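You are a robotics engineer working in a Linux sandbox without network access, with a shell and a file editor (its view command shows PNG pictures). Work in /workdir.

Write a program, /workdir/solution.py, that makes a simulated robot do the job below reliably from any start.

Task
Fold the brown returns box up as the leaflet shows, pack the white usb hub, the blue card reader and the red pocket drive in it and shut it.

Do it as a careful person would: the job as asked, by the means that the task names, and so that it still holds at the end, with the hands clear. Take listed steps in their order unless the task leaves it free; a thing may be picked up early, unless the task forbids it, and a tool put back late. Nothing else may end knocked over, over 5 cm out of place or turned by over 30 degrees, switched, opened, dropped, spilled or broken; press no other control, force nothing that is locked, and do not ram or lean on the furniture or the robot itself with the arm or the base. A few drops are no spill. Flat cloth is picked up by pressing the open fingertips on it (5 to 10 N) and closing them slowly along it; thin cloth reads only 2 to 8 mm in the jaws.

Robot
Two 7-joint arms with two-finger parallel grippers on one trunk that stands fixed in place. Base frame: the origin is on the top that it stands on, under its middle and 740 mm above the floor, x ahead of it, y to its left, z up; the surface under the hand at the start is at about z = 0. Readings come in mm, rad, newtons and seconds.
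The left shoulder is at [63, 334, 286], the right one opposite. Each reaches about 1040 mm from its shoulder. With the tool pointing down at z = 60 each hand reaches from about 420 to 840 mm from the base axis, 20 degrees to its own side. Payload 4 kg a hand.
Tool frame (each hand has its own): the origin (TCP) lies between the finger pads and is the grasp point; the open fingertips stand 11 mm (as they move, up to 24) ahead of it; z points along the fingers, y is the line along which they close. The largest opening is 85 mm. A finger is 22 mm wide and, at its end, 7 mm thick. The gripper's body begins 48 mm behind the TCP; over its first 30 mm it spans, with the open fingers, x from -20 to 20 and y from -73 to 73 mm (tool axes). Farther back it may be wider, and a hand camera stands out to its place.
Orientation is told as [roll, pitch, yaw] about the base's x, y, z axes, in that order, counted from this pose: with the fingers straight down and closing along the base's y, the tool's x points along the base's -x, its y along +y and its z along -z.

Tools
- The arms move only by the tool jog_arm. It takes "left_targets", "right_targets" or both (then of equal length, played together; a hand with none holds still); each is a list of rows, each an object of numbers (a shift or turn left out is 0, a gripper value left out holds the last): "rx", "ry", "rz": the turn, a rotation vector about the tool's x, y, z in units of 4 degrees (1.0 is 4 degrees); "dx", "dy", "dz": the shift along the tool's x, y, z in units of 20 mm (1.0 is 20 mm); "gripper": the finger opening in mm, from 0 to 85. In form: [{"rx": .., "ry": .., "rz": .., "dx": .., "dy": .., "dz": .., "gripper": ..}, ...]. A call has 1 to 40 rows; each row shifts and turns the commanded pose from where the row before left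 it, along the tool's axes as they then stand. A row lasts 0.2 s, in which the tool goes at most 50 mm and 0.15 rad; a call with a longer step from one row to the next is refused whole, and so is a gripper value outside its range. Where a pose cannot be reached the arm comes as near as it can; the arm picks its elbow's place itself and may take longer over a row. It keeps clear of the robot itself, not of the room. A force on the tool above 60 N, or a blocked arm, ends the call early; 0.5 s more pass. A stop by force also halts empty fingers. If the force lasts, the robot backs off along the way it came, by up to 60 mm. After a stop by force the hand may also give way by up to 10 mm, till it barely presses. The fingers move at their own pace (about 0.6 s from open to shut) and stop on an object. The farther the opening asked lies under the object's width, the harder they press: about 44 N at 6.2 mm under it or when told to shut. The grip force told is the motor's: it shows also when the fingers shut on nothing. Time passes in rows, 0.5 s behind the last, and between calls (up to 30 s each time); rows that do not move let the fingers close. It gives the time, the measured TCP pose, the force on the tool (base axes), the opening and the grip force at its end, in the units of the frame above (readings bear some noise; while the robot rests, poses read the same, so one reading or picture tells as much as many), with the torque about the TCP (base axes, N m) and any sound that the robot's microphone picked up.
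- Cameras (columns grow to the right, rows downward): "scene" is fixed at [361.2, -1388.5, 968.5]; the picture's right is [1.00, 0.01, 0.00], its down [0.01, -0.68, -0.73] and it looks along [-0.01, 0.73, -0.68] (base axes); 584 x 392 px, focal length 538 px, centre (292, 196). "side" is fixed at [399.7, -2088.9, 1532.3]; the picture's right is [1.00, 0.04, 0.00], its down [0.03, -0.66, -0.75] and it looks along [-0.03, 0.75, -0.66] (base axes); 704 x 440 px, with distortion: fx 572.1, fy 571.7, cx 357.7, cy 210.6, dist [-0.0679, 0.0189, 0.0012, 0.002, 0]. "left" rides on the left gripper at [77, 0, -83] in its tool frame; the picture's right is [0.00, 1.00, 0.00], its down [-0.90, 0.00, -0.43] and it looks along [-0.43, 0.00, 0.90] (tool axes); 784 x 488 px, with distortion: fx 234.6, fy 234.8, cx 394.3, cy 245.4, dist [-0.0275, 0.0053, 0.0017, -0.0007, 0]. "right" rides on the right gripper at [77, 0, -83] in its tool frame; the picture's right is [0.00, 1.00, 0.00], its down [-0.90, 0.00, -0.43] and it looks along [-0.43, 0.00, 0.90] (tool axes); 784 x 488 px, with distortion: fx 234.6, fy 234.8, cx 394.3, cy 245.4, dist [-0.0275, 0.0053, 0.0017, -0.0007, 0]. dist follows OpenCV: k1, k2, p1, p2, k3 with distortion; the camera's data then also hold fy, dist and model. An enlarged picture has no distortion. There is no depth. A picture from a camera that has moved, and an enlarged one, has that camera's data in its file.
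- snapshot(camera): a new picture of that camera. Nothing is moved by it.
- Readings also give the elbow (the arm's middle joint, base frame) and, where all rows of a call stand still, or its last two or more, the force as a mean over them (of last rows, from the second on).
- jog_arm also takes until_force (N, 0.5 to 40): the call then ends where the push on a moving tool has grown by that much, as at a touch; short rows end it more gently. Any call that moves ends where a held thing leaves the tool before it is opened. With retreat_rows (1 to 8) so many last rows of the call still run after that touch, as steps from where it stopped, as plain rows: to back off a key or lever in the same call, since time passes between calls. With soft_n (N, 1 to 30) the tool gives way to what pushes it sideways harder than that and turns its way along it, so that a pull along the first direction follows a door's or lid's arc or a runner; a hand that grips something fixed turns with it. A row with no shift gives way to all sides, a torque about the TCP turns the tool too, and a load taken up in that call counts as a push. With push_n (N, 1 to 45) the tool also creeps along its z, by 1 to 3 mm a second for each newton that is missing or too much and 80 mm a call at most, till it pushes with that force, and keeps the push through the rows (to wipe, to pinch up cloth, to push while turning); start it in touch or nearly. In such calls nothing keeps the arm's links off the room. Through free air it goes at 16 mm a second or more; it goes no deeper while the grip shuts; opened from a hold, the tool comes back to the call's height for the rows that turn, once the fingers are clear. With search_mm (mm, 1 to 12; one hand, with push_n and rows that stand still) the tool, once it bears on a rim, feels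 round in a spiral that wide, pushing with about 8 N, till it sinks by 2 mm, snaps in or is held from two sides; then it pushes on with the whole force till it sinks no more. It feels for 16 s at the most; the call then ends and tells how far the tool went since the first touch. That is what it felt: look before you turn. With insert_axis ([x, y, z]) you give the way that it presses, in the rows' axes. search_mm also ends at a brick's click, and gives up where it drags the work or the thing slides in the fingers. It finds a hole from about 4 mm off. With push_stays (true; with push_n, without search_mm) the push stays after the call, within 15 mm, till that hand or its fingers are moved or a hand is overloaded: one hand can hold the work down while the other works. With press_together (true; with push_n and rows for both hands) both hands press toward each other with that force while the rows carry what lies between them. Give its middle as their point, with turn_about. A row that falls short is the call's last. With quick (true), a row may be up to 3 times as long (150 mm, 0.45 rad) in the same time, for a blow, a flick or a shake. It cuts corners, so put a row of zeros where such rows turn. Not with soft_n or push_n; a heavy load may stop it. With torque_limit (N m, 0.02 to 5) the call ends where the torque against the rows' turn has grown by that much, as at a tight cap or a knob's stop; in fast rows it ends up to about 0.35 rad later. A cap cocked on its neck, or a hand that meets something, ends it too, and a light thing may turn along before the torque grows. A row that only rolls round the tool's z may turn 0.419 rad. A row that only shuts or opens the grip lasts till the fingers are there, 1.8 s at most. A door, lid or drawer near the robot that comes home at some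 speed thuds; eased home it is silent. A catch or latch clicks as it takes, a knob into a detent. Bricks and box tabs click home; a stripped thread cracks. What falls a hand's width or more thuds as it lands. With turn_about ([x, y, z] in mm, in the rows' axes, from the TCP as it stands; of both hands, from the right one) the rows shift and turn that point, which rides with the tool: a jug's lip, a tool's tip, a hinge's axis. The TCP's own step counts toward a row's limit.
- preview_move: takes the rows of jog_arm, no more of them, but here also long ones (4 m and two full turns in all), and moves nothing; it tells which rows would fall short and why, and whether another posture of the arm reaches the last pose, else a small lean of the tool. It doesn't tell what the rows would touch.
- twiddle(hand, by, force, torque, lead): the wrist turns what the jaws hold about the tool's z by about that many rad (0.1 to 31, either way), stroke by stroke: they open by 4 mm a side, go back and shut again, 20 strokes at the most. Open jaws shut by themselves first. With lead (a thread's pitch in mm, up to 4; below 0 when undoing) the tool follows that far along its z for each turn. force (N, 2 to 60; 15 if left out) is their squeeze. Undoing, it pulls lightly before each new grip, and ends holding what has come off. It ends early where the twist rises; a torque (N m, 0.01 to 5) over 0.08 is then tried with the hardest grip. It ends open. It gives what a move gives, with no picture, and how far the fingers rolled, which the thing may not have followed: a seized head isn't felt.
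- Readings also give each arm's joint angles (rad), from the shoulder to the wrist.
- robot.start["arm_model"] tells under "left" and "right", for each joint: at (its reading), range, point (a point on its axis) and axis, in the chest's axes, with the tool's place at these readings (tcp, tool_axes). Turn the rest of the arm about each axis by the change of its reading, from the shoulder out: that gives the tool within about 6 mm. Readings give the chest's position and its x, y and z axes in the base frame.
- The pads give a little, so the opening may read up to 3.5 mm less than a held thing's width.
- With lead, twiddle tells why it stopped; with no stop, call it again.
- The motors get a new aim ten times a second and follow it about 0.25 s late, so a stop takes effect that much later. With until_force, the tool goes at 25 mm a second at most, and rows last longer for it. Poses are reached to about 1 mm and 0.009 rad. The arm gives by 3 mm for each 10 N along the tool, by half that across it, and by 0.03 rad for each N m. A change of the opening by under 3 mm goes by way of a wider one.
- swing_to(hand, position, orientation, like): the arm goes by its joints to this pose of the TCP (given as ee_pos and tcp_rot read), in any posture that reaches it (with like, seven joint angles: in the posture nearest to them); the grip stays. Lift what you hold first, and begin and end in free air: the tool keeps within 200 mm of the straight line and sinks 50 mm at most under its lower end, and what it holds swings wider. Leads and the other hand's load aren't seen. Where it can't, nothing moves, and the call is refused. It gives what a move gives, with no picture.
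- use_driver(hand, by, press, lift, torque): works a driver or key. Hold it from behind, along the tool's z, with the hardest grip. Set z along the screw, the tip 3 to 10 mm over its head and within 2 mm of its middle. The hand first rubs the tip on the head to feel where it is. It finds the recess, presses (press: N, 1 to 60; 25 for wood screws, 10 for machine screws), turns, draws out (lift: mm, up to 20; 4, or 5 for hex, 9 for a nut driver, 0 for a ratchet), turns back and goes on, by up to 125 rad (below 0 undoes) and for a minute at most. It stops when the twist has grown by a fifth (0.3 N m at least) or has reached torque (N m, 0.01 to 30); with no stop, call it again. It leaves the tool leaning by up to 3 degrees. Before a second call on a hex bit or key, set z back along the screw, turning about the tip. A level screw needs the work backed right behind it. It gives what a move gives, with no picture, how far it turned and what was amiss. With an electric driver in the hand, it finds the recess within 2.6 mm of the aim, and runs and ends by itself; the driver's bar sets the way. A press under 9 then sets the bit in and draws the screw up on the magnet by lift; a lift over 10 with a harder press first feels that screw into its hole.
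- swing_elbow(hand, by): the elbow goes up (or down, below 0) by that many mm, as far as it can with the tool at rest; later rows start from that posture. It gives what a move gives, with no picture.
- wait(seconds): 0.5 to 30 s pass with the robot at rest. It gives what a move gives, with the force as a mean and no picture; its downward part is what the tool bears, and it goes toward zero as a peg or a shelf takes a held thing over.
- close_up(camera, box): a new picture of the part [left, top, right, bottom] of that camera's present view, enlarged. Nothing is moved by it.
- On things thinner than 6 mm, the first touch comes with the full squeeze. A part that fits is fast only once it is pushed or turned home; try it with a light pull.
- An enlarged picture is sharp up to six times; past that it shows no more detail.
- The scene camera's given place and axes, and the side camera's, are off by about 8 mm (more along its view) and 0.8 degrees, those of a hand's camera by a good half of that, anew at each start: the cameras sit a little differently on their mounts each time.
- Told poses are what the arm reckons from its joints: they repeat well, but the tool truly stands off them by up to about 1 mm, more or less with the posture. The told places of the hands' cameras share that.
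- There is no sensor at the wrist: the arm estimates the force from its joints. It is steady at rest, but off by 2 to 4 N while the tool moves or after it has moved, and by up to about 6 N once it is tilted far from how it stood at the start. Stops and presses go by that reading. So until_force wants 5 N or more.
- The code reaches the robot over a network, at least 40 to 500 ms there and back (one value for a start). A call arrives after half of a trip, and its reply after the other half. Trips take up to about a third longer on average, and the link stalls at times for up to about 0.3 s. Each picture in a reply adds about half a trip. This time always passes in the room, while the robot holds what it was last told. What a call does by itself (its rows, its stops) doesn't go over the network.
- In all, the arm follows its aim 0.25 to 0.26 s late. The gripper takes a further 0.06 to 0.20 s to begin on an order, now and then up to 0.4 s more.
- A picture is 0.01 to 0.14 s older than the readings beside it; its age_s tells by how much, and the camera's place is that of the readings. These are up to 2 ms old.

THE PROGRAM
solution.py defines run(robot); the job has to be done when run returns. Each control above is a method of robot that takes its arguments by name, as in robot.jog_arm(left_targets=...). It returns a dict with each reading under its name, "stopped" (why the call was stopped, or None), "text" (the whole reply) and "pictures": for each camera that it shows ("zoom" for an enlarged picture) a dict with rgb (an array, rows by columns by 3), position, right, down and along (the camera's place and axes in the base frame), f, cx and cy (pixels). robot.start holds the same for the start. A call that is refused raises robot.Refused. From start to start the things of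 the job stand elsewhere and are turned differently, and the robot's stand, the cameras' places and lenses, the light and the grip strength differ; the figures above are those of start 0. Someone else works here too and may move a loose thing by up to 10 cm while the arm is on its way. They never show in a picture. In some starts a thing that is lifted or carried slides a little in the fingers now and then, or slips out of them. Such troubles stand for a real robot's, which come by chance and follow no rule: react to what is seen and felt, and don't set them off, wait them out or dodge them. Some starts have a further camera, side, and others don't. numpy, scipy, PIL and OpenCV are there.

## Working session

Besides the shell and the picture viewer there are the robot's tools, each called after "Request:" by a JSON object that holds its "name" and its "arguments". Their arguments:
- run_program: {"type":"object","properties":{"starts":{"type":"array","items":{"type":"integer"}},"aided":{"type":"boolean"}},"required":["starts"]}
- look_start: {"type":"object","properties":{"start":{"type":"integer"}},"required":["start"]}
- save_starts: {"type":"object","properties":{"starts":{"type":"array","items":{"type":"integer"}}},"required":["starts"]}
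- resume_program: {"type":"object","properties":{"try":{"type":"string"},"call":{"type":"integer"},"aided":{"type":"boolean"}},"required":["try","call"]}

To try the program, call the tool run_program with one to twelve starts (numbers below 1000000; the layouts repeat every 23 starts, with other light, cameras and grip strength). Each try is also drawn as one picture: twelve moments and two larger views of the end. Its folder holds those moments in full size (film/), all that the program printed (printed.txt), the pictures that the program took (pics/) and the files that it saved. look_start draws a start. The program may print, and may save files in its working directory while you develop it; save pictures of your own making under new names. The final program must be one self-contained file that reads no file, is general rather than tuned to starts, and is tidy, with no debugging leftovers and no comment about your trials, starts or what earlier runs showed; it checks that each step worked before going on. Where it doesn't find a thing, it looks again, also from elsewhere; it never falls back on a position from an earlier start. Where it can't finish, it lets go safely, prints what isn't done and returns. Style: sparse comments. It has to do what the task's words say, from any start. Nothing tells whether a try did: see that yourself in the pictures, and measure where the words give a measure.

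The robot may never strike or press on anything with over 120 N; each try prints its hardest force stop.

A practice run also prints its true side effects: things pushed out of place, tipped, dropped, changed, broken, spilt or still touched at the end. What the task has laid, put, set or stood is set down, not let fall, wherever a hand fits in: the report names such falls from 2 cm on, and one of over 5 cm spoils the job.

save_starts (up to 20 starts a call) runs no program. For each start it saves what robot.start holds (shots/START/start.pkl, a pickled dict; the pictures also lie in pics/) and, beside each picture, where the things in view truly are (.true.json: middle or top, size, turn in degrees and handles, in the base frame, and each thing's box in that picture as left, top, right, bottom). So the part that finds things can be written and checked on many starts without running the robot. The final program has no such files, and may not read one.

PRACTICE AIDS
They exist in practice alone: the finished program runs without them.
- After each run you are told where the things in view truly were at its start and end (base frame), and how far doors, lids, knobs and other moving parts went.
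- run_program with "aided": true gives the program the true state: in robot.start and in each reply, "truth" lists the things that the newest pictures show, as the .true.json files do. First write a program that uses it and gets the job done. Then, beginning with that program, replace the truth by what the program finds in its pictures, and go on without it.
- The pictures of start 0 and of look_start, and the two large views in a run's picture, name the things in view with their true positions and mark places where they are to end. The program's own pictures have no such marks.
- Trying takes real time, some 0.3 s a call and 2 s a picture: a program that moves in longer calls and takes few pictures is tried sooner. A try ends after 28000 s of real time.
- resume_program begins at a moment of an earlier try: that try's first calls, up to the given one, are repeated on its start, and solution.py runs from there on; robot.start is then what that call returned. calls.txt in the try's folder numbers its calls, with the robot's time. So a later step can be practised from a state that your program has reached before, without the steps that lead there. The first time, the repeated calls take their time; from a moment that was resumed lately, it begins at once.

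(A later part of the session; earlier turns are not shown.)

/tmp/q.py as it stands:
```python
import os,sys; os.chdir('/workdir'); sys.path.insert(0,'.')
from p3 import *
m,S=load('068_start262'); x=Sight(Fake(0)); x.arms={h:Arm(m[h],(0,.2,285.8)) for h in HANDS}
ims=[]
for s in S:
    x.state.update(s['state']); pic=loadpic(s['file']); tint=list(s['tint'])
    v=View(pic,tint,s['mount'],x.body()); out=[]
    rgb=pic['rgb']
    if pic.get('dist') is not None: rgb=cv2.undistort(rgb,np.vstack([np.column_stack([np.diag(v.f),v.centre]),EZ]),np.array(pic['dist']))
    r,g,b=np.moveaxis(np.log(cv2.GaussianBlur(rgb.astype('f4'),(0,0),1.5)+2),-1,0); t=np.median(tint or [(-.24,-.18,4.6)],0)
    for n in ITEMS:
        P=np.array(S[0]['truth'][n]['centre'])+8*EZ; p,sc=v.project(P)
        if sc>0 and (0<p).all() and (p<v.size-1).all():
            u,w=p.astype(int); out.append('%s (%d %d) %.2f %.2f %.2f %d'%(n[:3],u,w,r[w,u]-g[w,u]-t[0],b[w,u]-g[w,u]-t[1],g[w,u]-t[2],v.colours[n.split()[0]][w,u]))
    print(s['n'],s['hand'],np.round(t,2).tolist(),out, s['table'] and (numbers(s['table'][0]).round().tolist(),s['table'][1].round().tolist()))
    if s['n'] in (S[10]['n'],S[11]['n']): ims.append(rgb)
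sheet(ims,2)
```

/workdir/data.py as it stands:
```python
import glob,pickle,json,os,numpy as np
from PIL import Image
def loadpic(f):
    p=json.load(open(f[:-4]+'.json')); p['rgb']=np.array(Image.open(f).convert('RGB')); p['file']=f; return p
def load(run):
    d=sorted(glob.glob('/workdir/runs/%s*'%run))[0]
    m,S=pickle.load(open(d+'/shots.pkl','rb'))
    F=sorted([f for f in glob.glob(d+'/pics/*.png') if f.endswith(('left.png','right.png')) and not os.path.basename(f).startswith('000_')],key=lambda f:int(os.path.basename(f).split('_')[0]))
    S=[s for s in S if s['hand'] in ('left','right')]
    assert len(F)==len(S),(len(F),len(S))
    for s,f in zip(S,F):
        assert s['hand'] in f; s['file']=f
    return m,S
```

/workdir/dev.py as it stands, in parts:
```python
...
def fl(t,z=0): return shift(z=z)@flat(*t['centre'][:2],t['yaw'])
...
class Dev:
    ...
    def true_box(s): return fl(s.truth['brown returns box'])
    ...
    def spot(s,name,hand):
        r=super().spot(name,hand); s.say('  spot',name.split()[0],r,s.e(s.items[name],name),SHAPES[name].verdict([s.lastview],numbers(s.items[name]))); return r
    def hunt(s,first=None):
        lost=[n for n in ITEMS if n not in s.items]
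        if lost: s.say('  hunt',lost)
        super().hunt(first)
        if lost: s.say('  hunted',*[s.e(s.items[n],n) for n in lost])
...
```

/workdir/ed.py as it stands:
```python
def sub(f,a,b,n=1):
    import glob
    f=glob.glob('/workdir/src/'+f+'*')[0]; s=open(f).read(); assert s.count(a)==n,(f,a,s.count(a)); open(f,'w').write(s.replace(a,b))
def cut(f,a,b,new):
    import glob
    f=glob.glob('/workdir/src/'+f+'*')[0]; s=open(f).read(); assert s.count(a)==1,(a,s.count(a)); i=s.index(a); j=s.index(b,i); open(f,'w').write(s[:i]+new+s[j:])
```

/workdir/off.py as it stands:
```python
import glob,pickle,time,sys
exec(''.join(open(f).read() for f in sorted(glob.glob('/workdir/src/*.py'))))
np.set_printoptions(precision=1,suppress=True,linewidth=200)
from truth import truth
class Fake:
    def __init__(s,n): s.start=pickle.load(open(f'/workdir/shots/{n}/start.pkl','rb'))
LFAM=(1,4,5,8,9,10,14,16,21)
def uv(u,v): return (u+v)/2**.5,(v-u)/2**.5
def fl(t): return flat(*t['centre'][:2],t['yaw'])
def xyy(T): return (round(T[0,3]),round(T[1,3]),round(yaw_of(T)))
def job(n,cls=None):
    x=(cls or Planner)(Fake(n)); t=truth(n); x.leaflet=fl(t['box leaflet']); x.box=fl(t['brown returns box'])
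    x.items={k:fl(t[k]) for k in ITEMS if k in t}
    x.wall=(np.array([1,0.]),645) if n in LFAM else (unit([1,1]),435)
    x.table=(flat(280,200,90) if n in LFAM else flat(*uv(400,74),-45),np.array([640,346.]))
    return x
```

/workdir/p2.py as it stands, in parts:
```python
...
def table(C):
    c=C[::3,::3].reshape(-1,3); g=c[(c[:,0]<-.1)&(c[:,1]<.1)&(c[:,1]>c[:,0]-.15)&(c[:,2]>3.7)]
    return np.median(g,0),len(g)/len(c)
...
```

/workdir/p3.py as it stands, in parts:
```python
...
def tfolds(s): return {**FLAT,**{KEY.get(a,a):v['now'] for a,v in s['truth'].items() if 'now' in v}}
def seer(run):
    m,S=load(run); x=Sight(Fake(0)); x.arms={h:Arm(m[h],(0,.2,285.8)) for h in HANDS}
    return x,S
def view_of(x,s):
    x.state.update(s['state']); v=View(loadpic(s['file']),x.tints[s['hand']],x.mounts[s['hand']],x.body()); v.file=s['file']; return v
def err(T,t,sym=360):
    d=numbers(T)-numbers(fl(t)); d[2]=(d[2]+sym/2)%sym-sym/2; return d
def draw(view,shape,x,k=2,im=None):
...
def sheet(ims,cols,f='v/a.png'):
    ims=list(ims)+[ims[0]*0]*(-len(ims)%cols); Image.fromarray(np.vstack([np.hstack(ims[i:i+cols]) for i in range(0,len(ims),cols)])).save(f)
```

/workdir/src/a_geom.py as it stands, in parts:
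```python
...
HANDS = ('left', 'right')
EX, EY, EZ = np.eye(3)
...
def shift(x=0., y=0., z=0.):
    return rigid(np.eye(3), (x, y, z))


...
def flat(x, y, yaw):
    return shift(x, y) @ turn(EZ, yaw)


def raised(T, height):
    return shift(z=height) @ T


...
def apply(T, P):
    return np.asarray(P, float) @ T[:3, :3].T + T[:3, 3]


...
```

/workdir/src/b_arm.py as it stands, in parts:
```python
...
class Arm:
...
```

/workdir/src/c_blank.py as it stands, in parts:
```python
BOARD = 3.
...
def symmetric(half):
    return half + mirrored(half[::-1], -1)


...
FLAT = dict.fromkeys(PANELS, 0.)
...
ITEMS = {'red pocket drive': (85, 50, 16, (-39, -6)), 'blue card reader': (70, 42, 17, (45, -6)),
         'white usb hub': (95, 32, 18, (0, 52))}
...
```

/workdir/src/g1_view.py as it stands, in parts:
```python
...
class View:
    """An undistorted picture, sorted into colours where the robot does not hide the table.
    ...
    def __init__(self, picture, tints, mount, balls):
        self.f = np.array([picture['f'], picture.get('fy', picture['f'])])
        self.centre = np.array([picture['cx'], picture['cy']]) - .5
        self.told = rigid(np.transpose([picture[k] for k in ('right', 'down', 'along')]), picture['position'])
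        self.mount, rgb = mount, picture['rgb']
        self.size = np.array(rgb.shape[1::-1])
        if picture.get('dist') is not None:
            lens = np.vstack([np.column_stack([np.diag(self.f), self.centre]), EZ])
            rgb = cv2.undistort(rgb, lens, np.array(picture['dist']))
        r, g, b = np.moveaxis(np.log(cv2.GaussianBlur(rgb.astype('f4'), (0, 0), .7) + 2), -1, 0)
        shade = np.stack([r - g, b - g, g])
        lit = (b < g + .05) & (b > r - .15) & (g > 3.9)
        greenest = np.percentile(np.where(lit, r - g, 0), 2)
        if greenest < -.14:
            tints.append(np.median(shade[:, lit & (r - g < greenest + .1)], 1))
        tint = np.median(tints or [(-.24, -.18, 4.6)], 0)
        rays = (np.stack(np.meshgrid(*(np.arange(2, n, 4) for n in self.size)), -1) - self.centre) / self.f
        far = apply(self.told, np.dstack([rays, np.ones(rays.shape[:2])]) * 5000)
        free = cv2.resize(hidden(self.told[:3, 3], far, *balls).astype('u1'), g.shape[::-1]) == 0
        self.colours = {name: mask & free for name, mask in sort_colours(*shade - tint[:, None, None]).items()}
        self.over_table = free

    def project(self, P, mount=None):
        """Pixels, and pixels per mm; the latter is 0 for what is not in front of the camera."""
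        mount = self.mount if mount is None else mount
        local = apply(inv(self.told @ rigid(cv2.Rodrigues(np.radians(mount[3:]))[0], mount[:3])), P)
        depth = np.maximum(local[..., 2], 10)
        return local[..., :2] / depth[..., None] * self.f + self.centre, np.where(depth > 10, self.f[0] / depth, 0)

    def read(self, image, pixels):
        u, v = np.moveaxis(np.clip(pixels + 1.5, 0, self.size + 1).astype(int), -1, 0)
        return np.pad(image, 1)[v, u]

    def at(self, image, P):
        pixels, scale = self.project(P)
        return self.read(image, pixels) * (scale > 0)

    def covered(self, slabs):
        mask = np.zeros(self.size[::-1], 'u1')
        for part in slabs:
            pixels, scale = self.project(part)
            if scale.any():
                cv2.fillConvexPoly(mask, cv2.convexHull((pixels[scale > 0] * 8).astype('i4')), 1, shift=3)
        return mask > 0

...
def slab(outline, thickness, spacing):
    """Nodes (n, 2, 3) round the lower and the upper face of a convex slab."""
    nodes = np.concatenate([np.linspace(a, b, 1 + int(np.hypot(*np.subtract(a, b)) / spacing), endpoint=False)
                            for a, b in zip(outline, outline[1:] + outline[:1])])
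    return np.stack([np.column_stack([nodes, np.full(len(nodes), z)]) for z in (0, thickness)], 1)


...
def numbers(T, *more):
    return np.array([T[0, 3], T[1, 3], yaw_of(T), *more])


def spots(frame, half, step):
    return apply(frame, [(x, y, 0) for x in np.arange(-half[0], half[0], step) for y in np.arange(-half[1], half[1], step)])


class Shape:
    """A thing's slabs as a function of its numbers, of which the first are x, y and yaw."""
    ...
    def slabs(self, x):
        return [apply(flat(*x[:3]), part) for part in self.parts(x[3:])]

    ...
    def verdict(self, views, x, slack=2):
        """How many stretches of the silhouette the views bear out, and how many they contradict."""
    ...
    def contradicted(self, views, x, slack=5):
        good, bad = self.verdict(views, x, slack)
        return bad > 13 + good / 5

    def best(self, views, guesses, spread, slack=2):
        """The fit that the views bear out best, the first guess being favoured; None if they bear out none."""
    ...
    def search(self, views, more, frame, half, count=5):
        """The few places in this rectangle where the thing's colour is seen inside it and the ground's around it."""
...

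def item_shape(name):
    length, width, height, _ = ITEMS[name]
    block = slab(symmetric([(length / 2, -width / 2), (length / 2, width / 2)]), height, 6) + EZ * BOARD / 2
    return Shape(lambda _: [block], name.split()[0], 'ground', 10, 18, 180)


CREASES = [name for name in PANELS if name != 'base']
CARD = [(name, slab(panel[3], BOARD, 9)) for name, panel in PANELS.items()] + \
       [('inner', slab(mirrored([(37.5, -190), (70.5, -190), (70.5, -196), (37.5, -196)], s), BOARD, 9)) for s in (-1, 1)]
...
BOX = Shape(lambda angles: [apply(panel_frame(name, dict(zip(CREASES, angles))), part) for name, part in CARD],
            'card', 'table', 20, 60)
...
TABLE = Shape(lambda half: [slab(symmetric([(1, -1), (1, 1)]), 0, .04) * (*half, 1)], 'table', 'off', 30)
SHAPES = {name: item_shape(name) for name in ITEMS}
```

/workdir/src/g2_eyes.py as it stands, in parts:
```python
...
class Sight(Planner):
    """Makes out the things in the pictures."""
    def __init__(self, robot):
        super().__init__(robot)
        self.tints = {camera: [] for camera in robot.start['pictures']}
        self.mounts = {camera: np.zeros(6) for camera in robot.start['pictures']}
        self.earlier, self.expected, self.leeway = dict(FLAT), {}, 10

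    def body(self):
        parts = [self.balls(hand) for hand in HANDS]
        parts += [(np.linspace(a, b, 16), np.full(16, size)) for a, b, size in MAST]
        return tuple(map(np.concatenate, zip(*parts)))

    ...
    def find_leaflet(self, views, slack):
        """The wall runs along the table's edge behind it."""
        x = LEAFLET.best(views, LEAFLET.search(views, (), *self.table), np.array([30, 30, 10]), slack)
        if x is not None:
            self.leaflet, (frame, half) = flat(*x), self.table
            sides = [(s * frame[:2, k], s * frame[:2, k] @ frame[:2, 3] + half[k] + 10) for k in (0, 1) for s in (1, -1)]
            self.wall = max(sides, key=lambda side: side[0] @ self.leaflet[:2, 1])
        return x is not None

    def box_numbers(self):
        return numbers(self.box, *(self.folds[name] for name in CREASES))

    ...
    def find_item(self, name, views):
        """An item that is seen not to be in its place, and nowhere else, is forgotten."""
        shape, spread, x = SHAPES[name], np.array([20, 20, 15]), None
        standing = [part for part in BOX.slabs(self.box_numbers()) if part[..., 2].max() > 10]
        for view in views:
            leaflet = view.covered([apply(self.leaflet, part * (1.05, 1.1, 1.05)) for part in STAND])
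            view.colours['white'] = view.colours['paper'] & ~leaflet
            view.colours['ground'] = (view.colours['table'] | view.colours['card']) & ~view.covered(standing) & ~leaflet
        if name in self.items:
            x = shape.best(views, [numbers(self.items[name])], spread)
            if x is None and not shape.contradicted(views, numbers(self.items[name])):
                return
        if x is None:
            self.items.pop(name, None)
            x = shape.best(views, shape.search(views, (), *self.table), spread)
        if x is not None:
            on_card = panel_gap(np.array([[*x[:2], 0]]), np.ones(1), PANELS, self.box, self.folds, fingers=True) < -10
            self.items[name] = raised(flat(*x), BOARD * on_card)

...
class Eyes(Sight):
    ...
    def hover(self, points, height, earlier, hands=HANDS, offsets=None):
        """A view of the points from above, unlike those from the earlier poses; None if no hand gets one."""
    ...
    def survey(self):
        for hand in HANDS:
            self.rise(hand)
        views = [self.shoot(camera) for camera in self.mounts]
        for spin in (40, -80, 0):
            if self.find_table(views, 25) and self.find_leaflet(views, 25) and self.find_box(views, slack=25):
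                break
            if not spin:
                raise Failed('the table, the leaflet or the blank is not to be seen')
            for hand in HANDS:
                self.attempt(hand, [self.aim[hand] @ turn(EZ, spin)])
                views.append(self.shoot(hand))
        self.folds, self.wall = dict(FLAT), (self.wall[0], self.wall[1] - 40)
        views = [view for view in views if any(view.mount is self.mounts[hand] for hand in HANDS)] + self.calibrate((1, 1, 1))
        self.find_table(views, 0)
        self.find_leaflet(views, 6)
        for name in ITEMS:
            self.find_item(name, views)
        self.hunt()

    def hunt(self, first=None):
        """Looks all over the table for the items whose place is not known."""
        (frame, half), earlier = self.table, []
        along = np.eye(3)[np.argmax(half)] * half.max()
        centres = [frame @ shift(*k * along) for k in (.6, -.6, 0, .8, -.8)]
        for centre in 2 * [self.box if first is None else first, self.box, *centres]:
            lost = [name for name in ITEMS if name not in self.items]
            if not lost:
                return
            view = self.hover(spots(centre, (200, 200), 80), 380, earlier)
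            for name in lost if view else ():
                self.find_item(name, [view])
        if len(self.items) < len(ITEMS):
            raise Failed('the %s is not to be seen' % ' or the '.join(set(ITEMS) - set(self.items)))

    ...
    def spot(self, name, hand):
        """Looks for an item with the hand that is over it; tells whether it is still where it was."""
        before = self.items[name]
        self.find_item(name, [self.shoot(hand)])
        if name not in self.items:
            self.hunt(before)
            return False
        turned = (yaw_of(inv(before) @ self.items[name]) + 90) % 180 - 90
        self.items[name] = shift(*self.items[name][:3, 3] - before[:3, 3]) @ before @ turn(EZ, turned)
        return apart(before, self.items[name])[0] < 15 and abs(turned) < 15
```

```bash
cd /workdir && sed -i "s/v.colours\[n.split()\[0\]\]\[w,u\]/v.colours.get(n.split()[0],v.colours['paper'])[w,u]/; s/np.round(t,2).tolist()/np.round(t.astype(float),2).tolist()/" /tmp/q.py; python3 /tmp/q.py | cut -c1-200 | head -14
```

```text
4 right [-0.24, -0.18, 4.6] ['red (340 142) 1.29 -0.08 -0.63 1', 'blu (418 143) -0.04 0.55 -0.41 1'] None
5 left [-0.28, -0.2, 4.48] ['red (162 148) 1.42 -0.05 -0.80 1', 'blu (237 149) -0.37 0.73 -0.36 1'] None
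8 left [-0.28, -0.2, 4.62] ['red (181 296) 1.51 -0.03 -0.94 1', 'blu (268 298) -0.45 0.76 -0.39 1', 'whi (166 125) 0.22 0.30 -0.13 0'] ([288.0, 192.0, 90.0], [655.0, 353.0])
10 left [-0.28, -0.2, 4.58] ['whi (625 216) 0.24 0.17 0.57 1'] ([288.0, 192.0, 90.0], [655.0, 353.0])
12 left [-0.28, -0.2, 4.59] ['red (602 300) 1.28 0.02 -0.63 1', 'blu (578 226) -0.34 0.71 -0.35 1', 'whi (450 342) 0.21 0.30 -0.19 0'] ([288.0, 192.0, 90.0], [655.0, 353.0])
15 right [-0.24, -0.18, 4.6] ['red (142 317) 1.66 -0.15 -1.05 1', 'blu (255 311) -0.28 0.66 -0.60 1', 'whi (149 117) 0.35 0.12 0.79 0'] ([288.0, 192.0, 90.0], [655.0, 353.0])
20 right [-0.24, -0.18, 4.6] ['red (678 175) 0.88 0.01 -0.03 1', 'blu (606 116) 0.17 0.35 0.01 1', 'whi (532 298) 0.37 0.10 0.53 0'] ([288.0, 192.0, 90.0], [655.0, 353.0])
24 right [-0.24, -0.18, 4.6] [] ([288.0, 192.0, 90.0], [655.0, 353.0])
27 right [-0.24, -0.18, 4.6] ['red (236 324) 1.43 -0.16 -0.67 0', 'blu (326 326) -0.03 0.53 -0.37 1', 'whi (235 154) 0.36 0.07 0.70 0'] ([288.0, 197.0, 0.0], [347.0, 648.0])
31 left [-0.28, -0.2, 4.53] ['whi (519 184) 0.20 0.29 -0.50 0'] ([288.0, 197.0, 0.0], [347.0, 648.0])
35 left [-0.28, -0.2, 4.5] ['red (421 483) 0.24 0.06 -1.12 0', 'blu (425 435) -0.03 0.52 0.06 0', 'whi (299 469) 0.26 0.20 1.03 0'] ([288.0, 197.0, 0.0], [347.0, 648.0])
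37 right [-0.24, -0.18, 4.6] ['red (351 219) 1.08 -0.02 -0.30 1', 'blu (354 309) 0.02 0.49 -0.27 1', 'whi (528 254) 0.37 0.08 0.69 0'] ([288.0, 197.0, 0.0], [347.0, 648.0])
39 right [-0.24, -0.18, 4.6] ['blu (341 37) -0.01 0.52 -0.36 1'] ([288.0, 197.0, 0.0], [347.0, 648.0])
41 left [-0.28, -0.2, 4.56] [] ([288.0, 197.0, 0.0], [347.0, 648.0])
```

```bash
cd /workdir && cat > /tmp/q.py <<'E'
import os,sys; os.chdir('/workdir'); sys.path.insert(0,'.')
from p3 import *
m,S=load('068_start262'); x=Sight(Fake(0)); x.arms={h:Arm(m[h],(0,.2,285.8)) for h in HANDS}
L=S[-1]; x.box,x.folds,x.table,x.leaflet=L['box'],L['folds'],L['table'],L['leaflet']; print(numbers(x.leaflet),S[0]['truth']['box leaflet']['centre'],S[0]['truth']['box leaflet']['yaw'])
ims=[]
for s in S:
    if s['n'] not in (12,37): continue
    x.state.update(s['state']); pic=loadpic(s['file']); v=View(pic,list(s['tint']),s['mount'],x.body())
    for n in ITEMS: x.items={}; x.find_item(n,[v]); print(s['n'],n,n in x.items)
    rgb=pic['rgb']; im=np.zeros_like(rgb)
    for c,col in (('table',(0,90,0)),('ground',(0,200,0)),('card',(160,110,40)),('red',(255,0,0)),('blue',(0,0,255)),('white',(255,255,255))): im[v.colours[c]]=col
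    ims+=[cv2.resize(rgb,(520,324)),cv2.resize(im,(520,324))]
cv2.imwrite('v/a.png',np.vstack([np.hstack(ims[:2]),np.hstack(ims[2:])])[...,::-1])
E
python3 /tmp/q.py
```

```text
[505.8 243.4 -87.5] [506.0, 244.0, 133.0] -88.0
12 red pocket drive True
12 blue card reader True
12 white usb hub False
37 red pocket drive False
37 blue card reader False
37 white usb hub False
```

View /workdir/v/a.png

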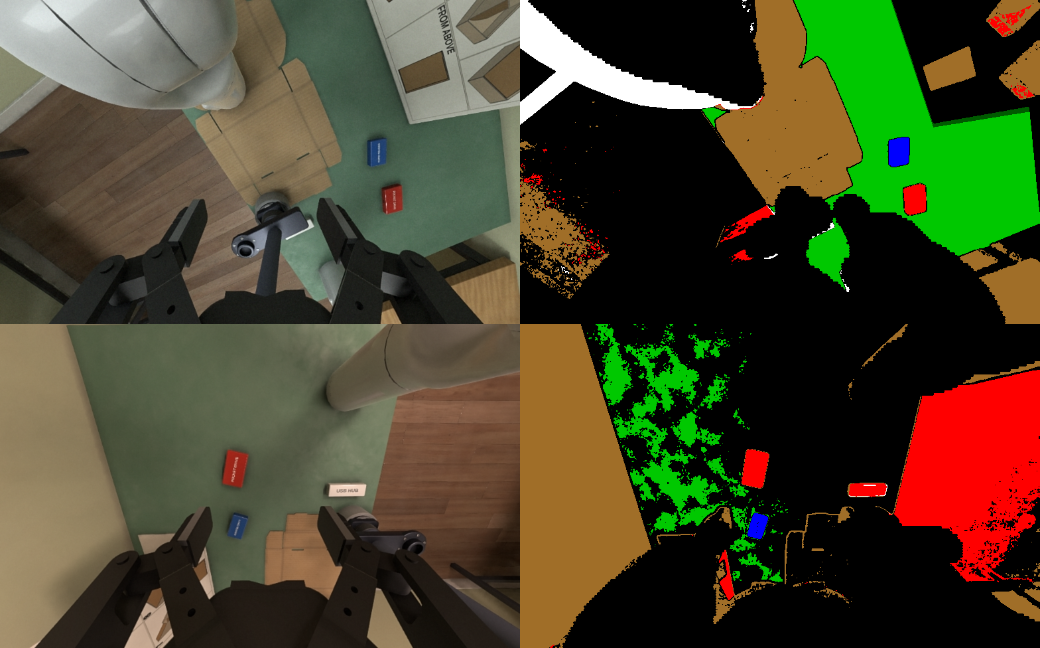

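Request:
{"name": "save_starts", "arguments": {"starts": [400,401,402,403,404,405,406,407,408,409,410,411,412,413,414,415,416,417,418,419]}}

```text
shots/400: start.pkl, pics/000_scene.true.json, pics/000_right.true.json, pics/000_left.true.json, pics/000_side.true.json
shots/401: start.pkl, pics/000_scene.true.json, pics/000_right.true.json, pics/000_left.true.json, pics/000_side.true.json
shots/402: start.pkl, pics/000_scene.true.json, pics/000_right.true.json, pics/000_left.true.json, pics/000_side.true.json
shots/403: start.pkl, pics/000_scene.true.json, pics/000_right.true.json, pics/000_left.true.json, pics/000_side.true.json
shots/404: start.pkl, pics/000_scene.true.json, pics/000_right.true.json, pics/000_left.true.json, pics/000_side.true.json
shots/405: start.pkl, pics/000_scene.true.json, pics/000_right.true.json, pics/000_left.true.json, pics/000_side.true.json
shots/406: start.pkl, pics/000_scene.true.json, pics/000_right.true.json, pics/000_left.true.json, pics/000_side.true.json
shots/407: start.pkl, pics/000_scene.true.json, pics/000_right.true.json, pics/000_left.true.json, pics/000_side.true.json
shots/408: start.pkl, pics/000_scene.true.json, pics/000_right.true.json, pics/000_left.true.json, pics/000_side.true.json
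shots/409: start.pkl, pics/000_scene.true.json, pics/000_right.true.json, pics/000_left.true.json, pics/000_side.true.json
shots/410: start.pkl, pics/000_scene.true.json, pics/000_right.true.json, pics/000_left.true.json, pics/000_side.true.json
shots/411: start.pkl, pics/000_scene.true.json, pics/000_right.true.json, pics/000_left.true.json, pics/000_side.true.json
shots/412: start.pkl, pics/000_scene.true.json, pics/000_right.true.json, pics/000_left.true.json, pics/000_side.true.json
shots/413: start.pkl, pics/000_scene.true.json, pics/000_right.true.json, pics/000_left.true.json, pics/000_side.true.json
shots/414: start.pkl, pics/000_scene.true.json, pics/000_right.true.json, pics/000_left.true.json, pics/000_side.true.json
shots/415: start.pkl, pics/000_scene.true.json, pics/000_right.true.json, pics/000_left.true.json, pics/000_side.true.json
shots/416: start.pkl, pics/000_scene.true.json, pics/000_right.true.json, pics/000_left.true.json, pics/000_side.true.json
shots/417: start.pkl, pics/000_scene.true.json, pics/000_right.true.json, pics/000_left.true.json, pics/000_side.true.json
shots/418: start.pkl, pics/000_scene.true.json, pics/000_right.true.json, pics/000_left.true.json, pics/000_side.true.json
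shots/419: start.pkl, pics/000_scene.true.json, pics/000_right.true.json, pics/000_left.true.json, pics/000_side.true.json
```

```bash
cd /workdir && cp -r src bak/src_069pre; ls shots | wc -l; ls shots/400 shots/400/pics; cat p3.py | head -30; cat data.py | head -20
```

```text
63
shots/400:
pics
start.pkl

shots/400/pics:
000_left.json
000_left.png
000_left.true.json
000_right.json
000_right.png
000_right.true.json
000_scene.json
000_scene.png
000_scene.true.json
000_side.json
000_side.png
000_side.true.json
from off import *
from data import *
from dev import KEY,short
def true_box(s): return fl(s['truth']['brown returns box'])
def tfolds(s): return {**FLAT,**{KEY.get(a,a):v['now'] for a,v in s['truth'].items() if 'now' in v}}
def seer(run):
    m,S=load(run); x=Sight(Fake(0)); x.arms={h:Arm(m[h],(0,.2,285.8)) for h in HANDS}
    return x,S
def view_of(x,s):
    x.state.update(s['state']); v=View(loadpic(s['file']),x.tints[s['hand']],x.mounts[s['hand']],x.body()); v.file=s['file']; return v
def err(T,t,sym=360):
    d=numbers(T)-numbers(fl(t)); d[2]=(d[2]+sym/2)%sym-sym/2; return d
def draw(view,shape,x,k=2,im=None):
    if im is None:
        p=loadpic(view.file); K=np.vstack([np.column_stack([np.diag(view.f),view.centre]),EZ])
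        im=cv2.undistort(p['rgb'],K,np.array(p['dist'])) if p.get('dist') is not None else p['rgb']
        free=view.colours['table']|view.colours['off']; im=np.where(free[...,None],im,im//2+(0,0,70)).astype('u1')
        im=cv2.resize(im,None,fx=k,fy=k,interpolation=cv2.INTER_CUBIC)
    _,_,px,nm,sc=view.silhouette(shape.slabs(x))
    if len(px):
      off=view.edges(px,nm,4*sc,shape.inside,shape.outside)
      for q,o in zip(px,off): cv2.circle(im,tuple(((q+.5)*k*4-2).astype(int)),5,(255,0,0) if np.isnan(o) else (255,255,0),-1,cv2.LINE_AA,2)
    return im
def sheet(ims,cols,f='v/a.png'):
    ims=list(ims)+[ims[0]*0]*(-len(ims)%cols); Image.fromarray(np.vstack([np.hstack(ims[i:i+cols]) for i in range(0,len(ims),cols)])).save(f)
import glob,pickle,json,os,numpy as np
from PIL import Image
def loadpic(f):
    p=json.load(open(f[:-4]+'.json')); p['rgb']=np.array(Image.open(f).convert('RGB')); p['file']=f; return p
def load(run):
    d=sorted(glob.glob('/workdir/runs/%s*'%run))[0]
    m,S=pickle.load(open(d+'/shots.pkl','rb'))
    F=sorted([f for f in glob.glob(d+'/pics/*.png') if f.endswith(('left.png','right.png')) and not os.path.basename(f).startswith('000_')],key=lambda f:int(os.path.basename(f).split('_')[0]))
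    S=[s for s in S if s['hand'] in ('left','right')]
    assert len(F)==len(S),(len(F),len(S))
    for s,f in zip(S,F):
        assert s['hand'] in f; s['file']=f
    return m,S
```

```bash
cd /workdir && cat > tint.py <<'E'
from p3 import *
def shade_of(rgb):
    r,g,b=np.moveaxis(np.log(cv2.GaussianBlur(rgb.astype('f4'),(0,0),.7)+2),-1,0); return np.stack([r-g,b-g,g])
def cases():
    for d in sorted(glob.glob('shots/*')):
        things={}
        for f in glob.glob(d+'/pics/*.true.json'):
            t=json.load(open(f))
            for a in (t['things'] if isinstance(t,dict) else t): things[a['name']]=a
        P=np.concatenate([apply(fl(things[n]),[(x*(ITEMS[n][0]/2+30),y*(ITEMS[n][1]/2+30),0) for x in np.linspace(-1,1,7) for y in np.linspace(-1,1,7) if max(abs(x),abs(y))==1]) for n in ITEMS if n in things])
        for f in sorted(glob.glob(d+'/pics/*.png')):
            p=loadpic(f); v=View(p,[],np.zeros(6),(np.full((1,3),1e4),np.ones(1))); rgb=p['rgb']
            if p.get('dist') is not None: rgb=cv2.undistort(rgb,np.vstack([np.column_stack([np.diag(v.f),v.centre]),EZ]),np.array(p['dist']))
            s=shade_of(rgb); px,sc=v.project(P); ok=(sc>0)&(px>0).all(1)&(px<v.size-1).all(1); u,w=px[ok].astype(int).T
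            c=s[:,w,u]; c=c[:,(c[0]+c[1]<-.22)&(c[2]>3.7)]
            yield f,s,(np.median(c,1) if c.shape[1]>15 else None)
if __name__=='__main__':
    C=list(cases()); pickle.dump([(f,s[:,::3,::3],t) for f,s,t in C],open('/tmp/tints.pkl','wb'))
    T=np.array([t for f,s,t in C if t is not None]); np.set_printoptions(precision=2,suppress=True)
    print(len(C),len(T)); 
    for name,v in (('r-g',T[:,0]),('b-g',T[:,1]),('sum',T[:,0]+T[:,1]),('b-r',T[:,1]-T[:,0]),('g',T[:,2])): print(name,np.percentile(v,[0,2,10,50,90,98,100]))
E
python3 tint.py; cat > /tmp/q.py <<'E'
import pickle,numpy as np
np.set_printoptions(precision=2,suppress=True)
C=pickle.load(open('/tmp/tints.pkl','rb'))
def old(s):
    a,b,g=s; lit=(b<.05)&(b-a>-.15)&(g>3.9); gr=np.percentile(np.where(lit,a,0),2)
    return np.median(s[:,lit&(a<gr+.1)],1) if gr<-.14 else None
def new(s):
    a,b,g=s; lit=(b<.1)&(a+b<-.25)&(g>3.9); gr=np.percentile(np.where(lit,a,1),2)
    return np.median(s[:,lit&(a<gr+.1)],1) if gr<.02 else None
for rule in old,new:
    E=[(f,rule(s),t) for f,s,t in C]; print(rule.__name__,'none',[(f[6:-4].replace('/pics/000',''),None if t is None else t.round(2).tolist()) for f,e,t in E if e is None][:8])
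    D=np.array([e-t for f,e,t in E if e is not None and t is not None]); print(np.percentile(D,[0,2,50,98,100],0).T)
E
python3 /tmp/q.py | cut -c1-600
```

```text
252 241
r-g [-0.36 -0.32 -0.29 -0.24 -0.19 -0.15 -0.09]
b-g [-0.29 -0.26 -0.22 -0.17 -0.12 -0.08 -0.05]
sum [-0.52 -0.49 -0.47 -0.42 -0.34 -0.31 -0.26]
b-r [-0.16 -0.07 -0.01  0.07  0.15  0.21  0.27]
g [4.11 4.39 4.51 4.65 4.87 4.95 5.05]
old none [('17_side', [-0.09000000357627869, -0.25999999046325684, 4.869999885559082]), ('409_left', [-0.10000000149011612, -0.20000000298023224, 4.679999828338623]), ('7_side', [-0.12999999523162842, -0.28999999165534973, 4.789999961853027])]
[[-0.06 -0.04 -0.    0.01  0.01]
 [-0.06 -0.04 -0.01  0.    0.01]
 [-0.37 -0.27 -0.03  0.07  0.09]]
new none []
[[-0.06 -0.04 -0.    0.01  0.01]
 [-0.06 -0.04 -0.01  0.    0.01]
 [-0.37 -0.27 -0.03  0.07  0.09]]
```

```bash
cd /workdir && python3 - <<'E'
from ed import *
cut('g1',"        lit = (b < g + .05)","            tints.append","""        lit = (b < g + .1) & (r + b < 2 * g - .25) & (g > 3.9)
        greenest = np.percentile(np.where(lit, r - g, 1), 2)
        if greenest < (np.median(tints, 0)[0] + .06 if tints else 0):
""")
E
./m eyes; cat > /tmp/q.py <<'E'
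import os,sys; os.chdir('/workdir'); sys.path.insert(0,'.')
from p3 import *
x,S=seer('068_start262')
L=S[-1]; x.box,x.folds,x.table,x.leaflet=L['box'],L['folds'],L['table'],L['leaflet']
for s in S[:13]:
    v=view_of(x,s); out=[]
    for n in ITEMS:
        x.items={}; x.find_item(n,[v])
        if n in x.items: out.append(n[:3]+str(err(x.items[n],S[0]['truth'][n],180).round().tolist()))
    print(s['n'],s['hand'],len(x.tints[s['hand']]),np.median(x.tints[s['hand']],0).astype(float).round(2).tolist(),BOX.verdict([v],x.box_numbers()),*out)
E
python3 /tmp/q.py; W=150 ./lg 068_start258 441 520 | grep -v drift | tail -12
```

```text
4 right 1 [-0.09, -0.28, 4.46] (35, 1) red[-4.0, 7.0, -1.0] blu[-5.0, 4.0, -1.0]
5 left 1 [-0.28, -0.2, 4.48] (4, 81) red[8.0, -14.0, -1.0] blu[8.0, -10.0, -2.0]
8 left 2 [-0.28, -0.2, 4.55] (22, 56) red[10.0, -9.0, 0.0] blu[8.0, -5.0, 1.0]
10 left 3 [-0.28, -0.2, 4.58] (8, 107) whi[-6.0, 6.0, 1.0]
12 left 4 [-0.28, -0.2, 4.59] (16, 64) red[-9.0, 1.0, 0.0] blu[-9.0, -2.0, 1.0]
15 right 2 [-0.09, -0.28, 4.44] (18, 36) red[-7.0, 15.0, -0.0] blu[-7.0, 12.0, -0.0]
20 right 3 [-0.1, -0.29, 4.46] (10, 65) red[2.0, 13.0, 1.0] blu[2.0, 9.0, 0.0]
24 right 4 [-0.1, -0.29, 4.44] (47, 2)
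27 right 5 [-0.1, -0.29, 4.46] (13, 73) red[-10.0, 16.0, 0.0] blu[-11.0, 11.0, -0.0]
31 left 5 [-0.28, -0.2, 4.58] (6, 102)
35 left 6 [-0.28, -0.2, 4.54] (31, 42)
37 right 6 [-0.09, -0.29, 4.49] (28, 8) red[-4.0, -4.0, 1.0] blu[-5.0, -8.0, 0.0] whi[5.0, -7.0, 1.0]
39 right 7 [-0.1, -0.29, 4.46] (72, 17) blu[-3.0, 1.0, 0.0]
#441 look err[0.6 -1.5 -0.5] (207, 0) wing+ 92/92 ear+- 83/90 | true (353 -242 53.0) wing+=92
#441 == step 10 wing- place (321 -317 7.5)
#441 slide right 7 7 28.7
#444 glance r err[1.1 -0.6 -0.5] held err[0.6 -1.5 -0.5] (159, 0)
#446 clasp r tip [ 45.5 -78. 21.7] F [0.2 0.1 1.6] op 9.6 
#453 hunt ['white usb hub']
Trouble: the white usb hub is not to be seen
#494 hunt ['white usb hub']
#518 hunted err[-12.4 1.7 0.2]
#518 look err[-1.7 0.6 -0.6] (144, 5) ear+- 82/90 | true (321 -317 8.0) 
#518 == step 10 wing- place (321 -317 7.5)
#518 team 25.6 left 2 [ 30. 160. 26.9] [ 0. 0. -10.]
```

```bash
cd /workdir && python3 - <<'E'
from ed import *
cut('g2',"    def hunt(self, first=None):","            for name in lost if view",'''    def hunt(self):
        """Looks for the items whose place is not known, round where they last were and all over the table."""
        (frame, half), earlier = self.table, []
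        along = np.eye(3)[np.argmax(half)] * half.max()
        near = [(T, 120) for name, T in self.former.items() if name not in self.items]
        wide = [(T, 200) for T in (self.box, *(frame @ shift(*k * along) for k in (.6, -.6, 0, .8, -.8)))]
        for centre, size in 2 * (2 * near + wide):
            lost = [name for name in ITEMS if name not in self.items]
            if not lost:
                return
            view = self.hover(spots(centre, (size, size), size / 2.5), 180 + size, earlier)
''')
sub('g2',"            self.hunt(before)\n","            self.hunt()\n")
sub('g2',"        if name in self.items:\n            x = shape.best(views, [numbers","        if name in self.items:\n            self.former[name] = self.items[name]\n            x = shape.best(views, [numbers")
sub('g2',"self.earlier, self.expected, self.leeway = dict(FLAT), {}, 10","self.earlier, self.expected, self.former, self.leeway = dict(FLAT), {}, {}, 10")
s=open('dev.py').read().replace("def hunt(s,first=None):","def hunt(s):").replace("super().hunt(first)","super().hunt()"); open('dev.py','w').write(s)
E
./m eyes; cat > /tmp/q.py <<'E'
import os,sys; os.chdir('/workdir'); sys.path.insert(0,'.')
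from p3 import *
x,S=seer('068_start258'); n='white usb hub'; ims=[]
for s in S:
    if not 436<s['n']<520: continue
    x.box,x.folds,x.table,x.leaflet=s['box'],s['folds'],s['table'],s['leaflet']; x.mounts[s['hand']]=s['mount']; x.tints[s['hand']]=list(s['tint'])
    v=view_of(x,s); P=np.array([-25,-166,18.]); p,sc=v.project(P)
    vis=sc>0 and (p>0).all() and (p<v.size).all()
    print(s['n'],s['hand'][0],s['truth'][n]['centre'][:2],numbers(s['items'][n]).round().tolist() if n in s['items'] else '',vis and (p.round().tolist(),int(v.at(v.colours['off']|v.colours['table'],P))),end=' | ')
    if vis and len(ims)<8:
        im=np.pad(draw(v,SHAPES[n],np.array([-25,-166,s['truth'][n]['yaw']]),1),((100,100),(100,100),(0,0))); u,w=p.astype(int); ims.append(im[w:w+200,u:u+200].copy())
sheet(ims,4)
E
python3 /tmp/q.py
```

```text
441 r [-18.0, -166.0] [-15.0, -166.0, 90.0] ([233.0, 266.0], 1) | Traceback (most recent call last):
  File "/tmp/q.py", line 11, in <module>
    im=np.pad(draw(v,SHAPES[n],np.array([-25,-166,s['truth'][n]['yaw']]),1),((100,100),(100,100),(0,0))); u,w=p.astype(int); ims.append(im[w:w+200,u:u+200].copy())
              ~~~~^^^^^^^^^^^^^^^^^^^^^^^^^^^^^^^^^^^^^^^^^^^^^^^^^^^^^^^^^
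  File "/workdir/p3.py", line 21, in draw
    off=view.edges(px,nm,4*sc,shape.inside,shape.outside)
  File "<string>", line 1208, in edges
KeyError: 'white'
```

View /workdir/v/a.png

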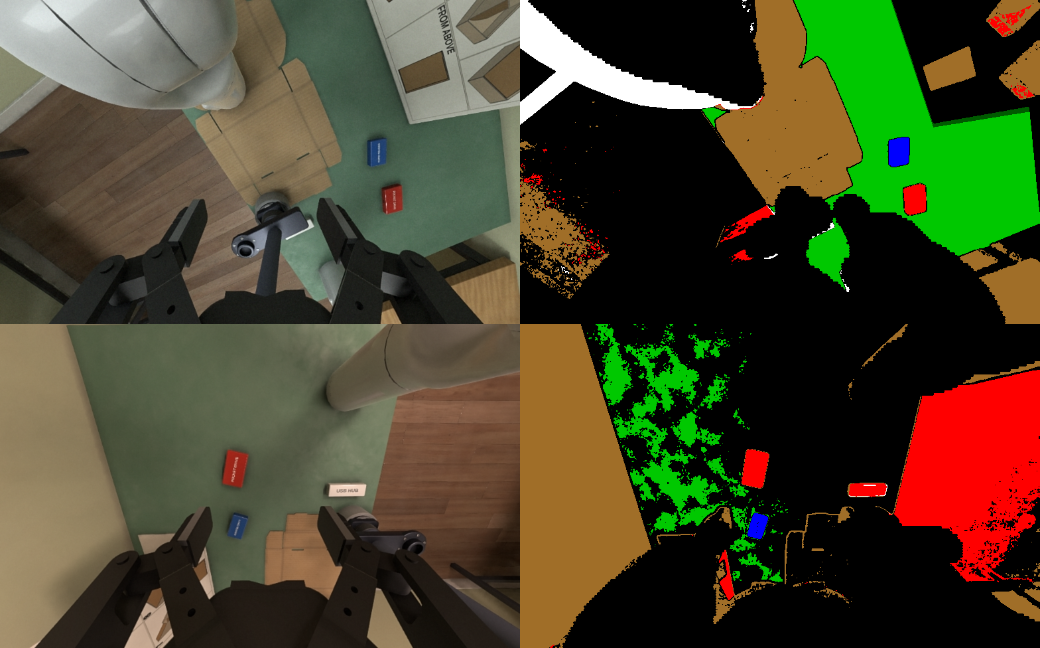

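```bash
cd /workdir && cat > /tmp/q.py <<'E'
import os,sys; os.chdir('/workdir'); sys.path.insert(0,'.')
from p3 import *
x,S=seer('068_start258'); n='white usb hub'; ims=[]
for s in S:
    if not 436<s['n']<520: continue
    x.box,x.folds,x.table,x.leaflet=s['box'],s['folds'],s['table'],s['leaflet']; x.mounts[s['hand']]=s['mount']; x.tints[s['hand']]=list(s['tint'])
    v=view_of(x,s); v.over_table=v.covered(TABLE.slabs(numbers(x.table[0],*x.table[1]-15))); P=np.array([-18,-166,18.]); p,sc=v.project(P)
    if not (sc>0 and (p>0).all() and (p<v.size).all()): continue
    x.items={n:flat(-15,-166,90)}; x.find_item(n,[v]); t=np.array([-18,-166,90.])
    print(s['n'],s['hand'][0],numbers(x.items[n]).round().tolist() if n in x.items else 'LOST',[int(a) for a in SHAPES[n].verdict([v],t)],end=' | ')
    if len(ims)<10 and v.at(v.colours['off']|v.colours['table'],P):
        im=draw(v,SHAPES[n],t,1); im2=im*0
        for c,col in (('ground',(0,200,0)),('card',(160,110,40)),('white',(255,255,255))): im2[v.colours[c]]=col
        u,w=p.astype(int); ims.append(np.vstack([cv2.resize(np.pad(a,((50,50),(50,50),(0,0)))[w:w+100,u:u+100],(160,160)) for a in (im,im2)]))
sheet(ims,5)
E
python3 /tmp/q.py && echo ok
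```

```text
441 r [-15.0, -166.0, 90.0] [10, 10] | 444 r [-15.0, -166.0, 90.0] [13, 6] | 453 l LOST [11, 17] | 456 l [-15.0, -166.0, 90.0] [17, 15] | 460 r [-15.0, -166.0, 90.0] [6, 10] | 463 l [-15.0, -166.0, 90.0] [0, 0] | 471 r [-15.0, -166.0, 90.0] [0, 0] | 473 r [-15.0, -166.0, 90.0] [1, 9] | 475 r [-15.0, -166.0, 90.0] [0, 0] | 477 l [-15.0, -166.0, 90.0] [0, 0] | 480 l [-15.0, -166.0, 90.0] [19, 10] | 483 r [-15.0, -166.0, 90.0] [22, 12] | 496 r [-15.0, -166.0, 90.0] [5, 0] | 498 r [-15.0, -166.0, 90.0] [6, 8] | 505 l [-15.0, -166.0, 90.0] [5, 15] | 509 r [-15.0, -166.0, 90.0] [26, 9] | 513 r [-15.0, -166.0, 90.0] [0, 0] | 518 l [-30.0, -164.0, 90.0] [6, 13] | ok
```

View /workdir/v/a.png

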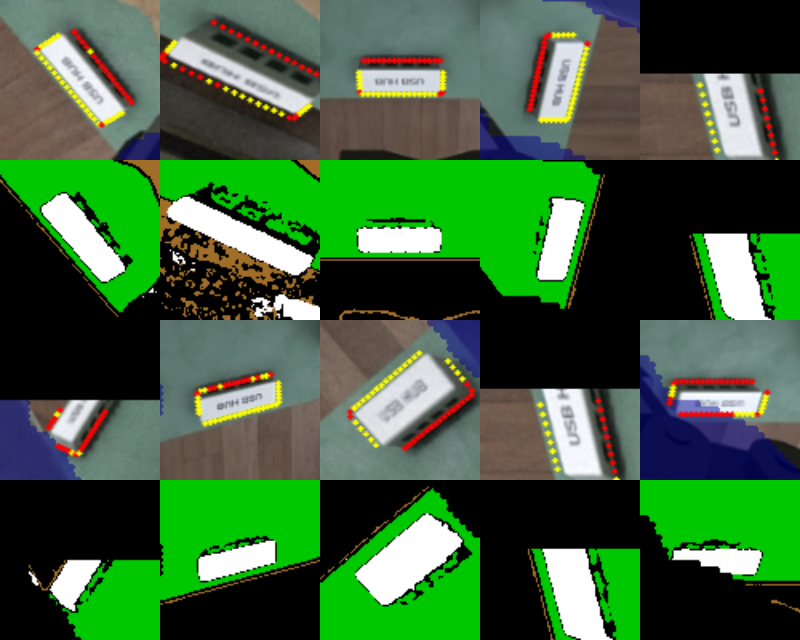

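```bash
cd /workdir && cat > reg.py <<'E'
import sys,multiprocessing as mp
from p3 import *
def one(run):
    x,S=seer(run); out=[]
    for s in S:
        if s['table'] is None or s['leaflet'] is None or s['box'] is None or not s['items'] or not ({'spot','overlook'}&set(s['why'])): continue
        x.box,x.folds,x.table,x.leaflet=s['box'],s['folds'],s['table'],s['leaflet']; x.mounts[s['hand']]=s['mount']; x.tints[s['hand']]=list(s['tint'])
        if s['folds']['lid']>30: continue
        x.box=true_box(s); x.folds=tfolds(s)
        v=view_of(x,s); v.over_table=v.covered(TABLE.slabs(numbers(x.table[0],*x.table[1]-15)))
        for n in ITEMS:
            if n not in s['truth']: continue
            T=fl(s['truth'][n]); p,sc=v.project(T[:3,3]+15*EZ)
            if not (sc>0 and (p>0).all() and (p<v.size).all()): continue
            g=T@flat(2,-2,2); x.items={n:g}; x.find_item(n,[v])
            out.append((run,s['n'],n[:3],'spot' in s['why'] and sc>1.2,'lost' if n not in x.items else 'kept' if x.items[n] is g else 'seen',np.hypot(*err(x.items[n],s['truth'][n],180)[:2]) if n in x.items else 0))
    return out
if __name__=='__main__':
    runs=[os.path.basename(d) for d in sorted(glob.glob('runs/068_*'))]
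    R=sum(mp.Pool(4).map(one,runs),[]); np.set_printoptions(precision=1,suppress=True)
    for n in ('red','blu','whi'):
        for close in (True,False):
            r=[a for a in R if a[2]==n and a[3]==close]; e=[a[5] for a in r if a[4]=='seen']
            print(n,'close' if close else 'far',{k:sum(a[4]==k for a in r) for k in ('seen','kept','lost')},np.percentile(e,[50,90,99,100]))
    print([(a[0][-3:],a[1],a[2],a[4],round(a[5])) for a in R if a[4]=='lost' or a[4]=='seen' and a[5]>7])
E
nproc; time python3 reg.py; python3 - <<'E'
from ed import *
cut('g1',"def item_shape(name):","CREASES =",'''def item_shape(name):
    """Its fourth number tells how far up the sides are in shade, where they take on the table's colour."""
    length, width, height, _ = ITEMS[name]
    block = slab(symmetric([(length / 2, -width / 2), (length / 2, width / 2)]), height, 6) + EZ * BOARD / 2
    return Shape(lambda shade: [block + np.outer((1, 0), EZ) * np.clip(shade[0], 0, height)], name.split()[0], 'ground', 10, 18, 180)


''')
sub('g2',"shape, spread, x = SHAPES[name], np.array([20, 20, 15]), None","shape, spread, shades, x = SHAPES[name], np.array([20, 20, 15, 3]), (0, 15), None")
cut('g2',"            x = shape.best(views, [numbers(self.items[name])], spread)","        if x is not None:\n            on_card",'''            guesses = [numbers(self.items[name], shade) for shade in shades]
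            x = shape.best(views, guesses, spread)
            if x is None and not all(shape.contradicted(views, guess) for guess in guesses):
                return
        if x is None:
            self.items.pop(name, None)
            places = shape.search(views, (0,), *self.table)
            x = shape.best(views, [np.append(place[:3], shade) for place in places for shade in shades], spread)
''')
sub('g2',"raised(flat(*x), BOARD * on_card)","raised(flat(*x[:3]), BOARD * on_card)")
s=open('dev.py').read().replace("numbers(s.items[name]))); return r","numbers(s.items[name],0))); return r"); open('dev.py','w').write(s)
E
./m eyes; time python3 reg.py
```

```text
2
red close {'seen': 28, 'kept': 0, 'lost': 0} [2.2 3.6 4.3 4.5]
red far {'seen': 174, 'kept': 107, 'lost': 0} [ 2.3  4.7 11.3 12.8]
blu close {'seen': 31, 'kept': 6, 'lost': 0} [1.9 2.7 5.  5.3]
blu far {'seen': 221, 'kept': 84, 'lost': 0} [ 2.5  4.9  7.7 11.3]
whi close {'seen': 15, 'kept': 5, 'lost': 1} [2.7 3.1 5.3 5.7]
whi far {'seen': 152, 'kept': 119, 'lost': 4} [ 2.7  5.4  9.1 12.4]
[('244', 52, 'blu', 'seen', 7), ('244', 91, 'blu', 'seen', 11), ('244', 100, 'red', 'seen', 13), ('244', 127, 'red', 'seen', 12), ('246', 533, 'red', 'seen', 11), ('252', 51, 'whi', 'lost', 0), ('256', 310, 'blu', 'seen', 7), ('256', 337, 'blu', 'seen', 7), ('256', 363, 'blu', 'seen', 8), ('256', 427, 'red', 'seen', 7), ('258', 272, 'whi', 'lost', 0), ('258', 295, 'whi', 'lost', 0), ('258', 317, 'whi', 'lost', 0), ('258', 456, 'whi', 'lost', 0), ('258', 518, 'whi', 'seen', 12), ('258', 554, 'whi', 'seen', 9), ('258', 562, 'whi', 'seen', 9), ('258', 570, 'whi', 'seen', 9), ('258', 594, 'whi', 'seen', 7), ('263', 302, 'whi', 'seen', 7), ('267', 84, 'blu', 'seen', 10), ('267', 93, 'red', 'seen', 8), ('267', 102, 'red', 'seen',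 8), ('267', 111, 'red', 'seen', 8), ('269', 29, 'whi', 'seen', 8), ('269', 263, 'whi', 'seen', 8), ('269', 445, 'blu', 'seen', 8), ('274', 36, 'blu', 'seen', 8)]
red close {'seen': 28, 'kept': 0, 'lost': 0} [2.7 4.  4.3 4.4]
red far {'seen': 179, 'kept': 102, 'lost': 0} [ 2.5  5.7 14.8 16.9]
blu close {'seen': 35, 'kept': 2, 'lost': 0} [2.4 4.5 9.4 9.7]
blu far {'seen': 226, 'kept': 79, 'lost': 0} [ 2.8  5.4  9.4 12. ]
whi close {'seen': 21, 'kept': 0, 'lost': 0} [2.9 5.7 5.9 5.9]
whi far {'seen': 201, 'kept': 74, 'lost': 0} [ 3.1  5.9 11.2 15.2]
[('244', 41, 'blu', 'seen', 8), ('244', 52, 'blu', 'seen', 8), ('244', 91, 'blu', 'seen', 12), ('244', 100, 'red', 'seen', 15), ('244', 109, 'red', 'seen', 15), ('244', 118, 'red', 'seen', 14), ('246', 533, 'red', 'seen', 9), ('252', 39, 'red', 'seen', 7), ('252', 461, 'whi', 'seen', 15), ('256', 212, 'blu', 'seen', 8), ('256', 281, 'blu', 'seen', 8), ('256', 310, 'blu', 'seen', 9), ('256', 337, 'blu', 'seen', 9), ('256', 363, 'blu', 'seen', 9), ('256', 427, 'red', 'seen', 7), ('258', 410, 'red', 'seen', 17), ('258', 491, 'blu', 'seen', 7), ('258', 518, 'whi', 'seen', 11), ('261', 524, 'blu', 'seen', 10), ('263', 37, 'red', 'seen', 7), ('263', 67, 'blu', 'seen', 9), ('263', 232, 'blu', 'seen', 7), ('263', 302, 'red', 'seen', 7), ('263', 302, 'whi', 'seen', 7), ('263', 332, 'whi', 'seen', 8), ('267', 35, 'blu', 'seen', 9), ('267', 46, 'blu', 'seen', 9), ('267', 84, 'blu', 'seen', 10), ('267', 93, 'red', 'seen', 10), ('267', 102, 'red', 'seen', 10), ('267', 111, 'red', 'seen', 10), ('267', 548, 'whi', 'seen', 9), ('267', 557, 'whi', 'seen', 8), ('267', 566, 'whi', 'seen', 11), ('269', 29, 'whi', 'seen', 8), ('269', 263, 'whi', 'seen', 7), ('269', 341, 'whi', 'seen', 7), ('269', 445, 'blu', 'seen', 9)]
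real	0m27.892s
user	0m48.330s
sys	0m3.244s

real	0m32.252s
user	0m58.091s
sys	0m3.123s
```

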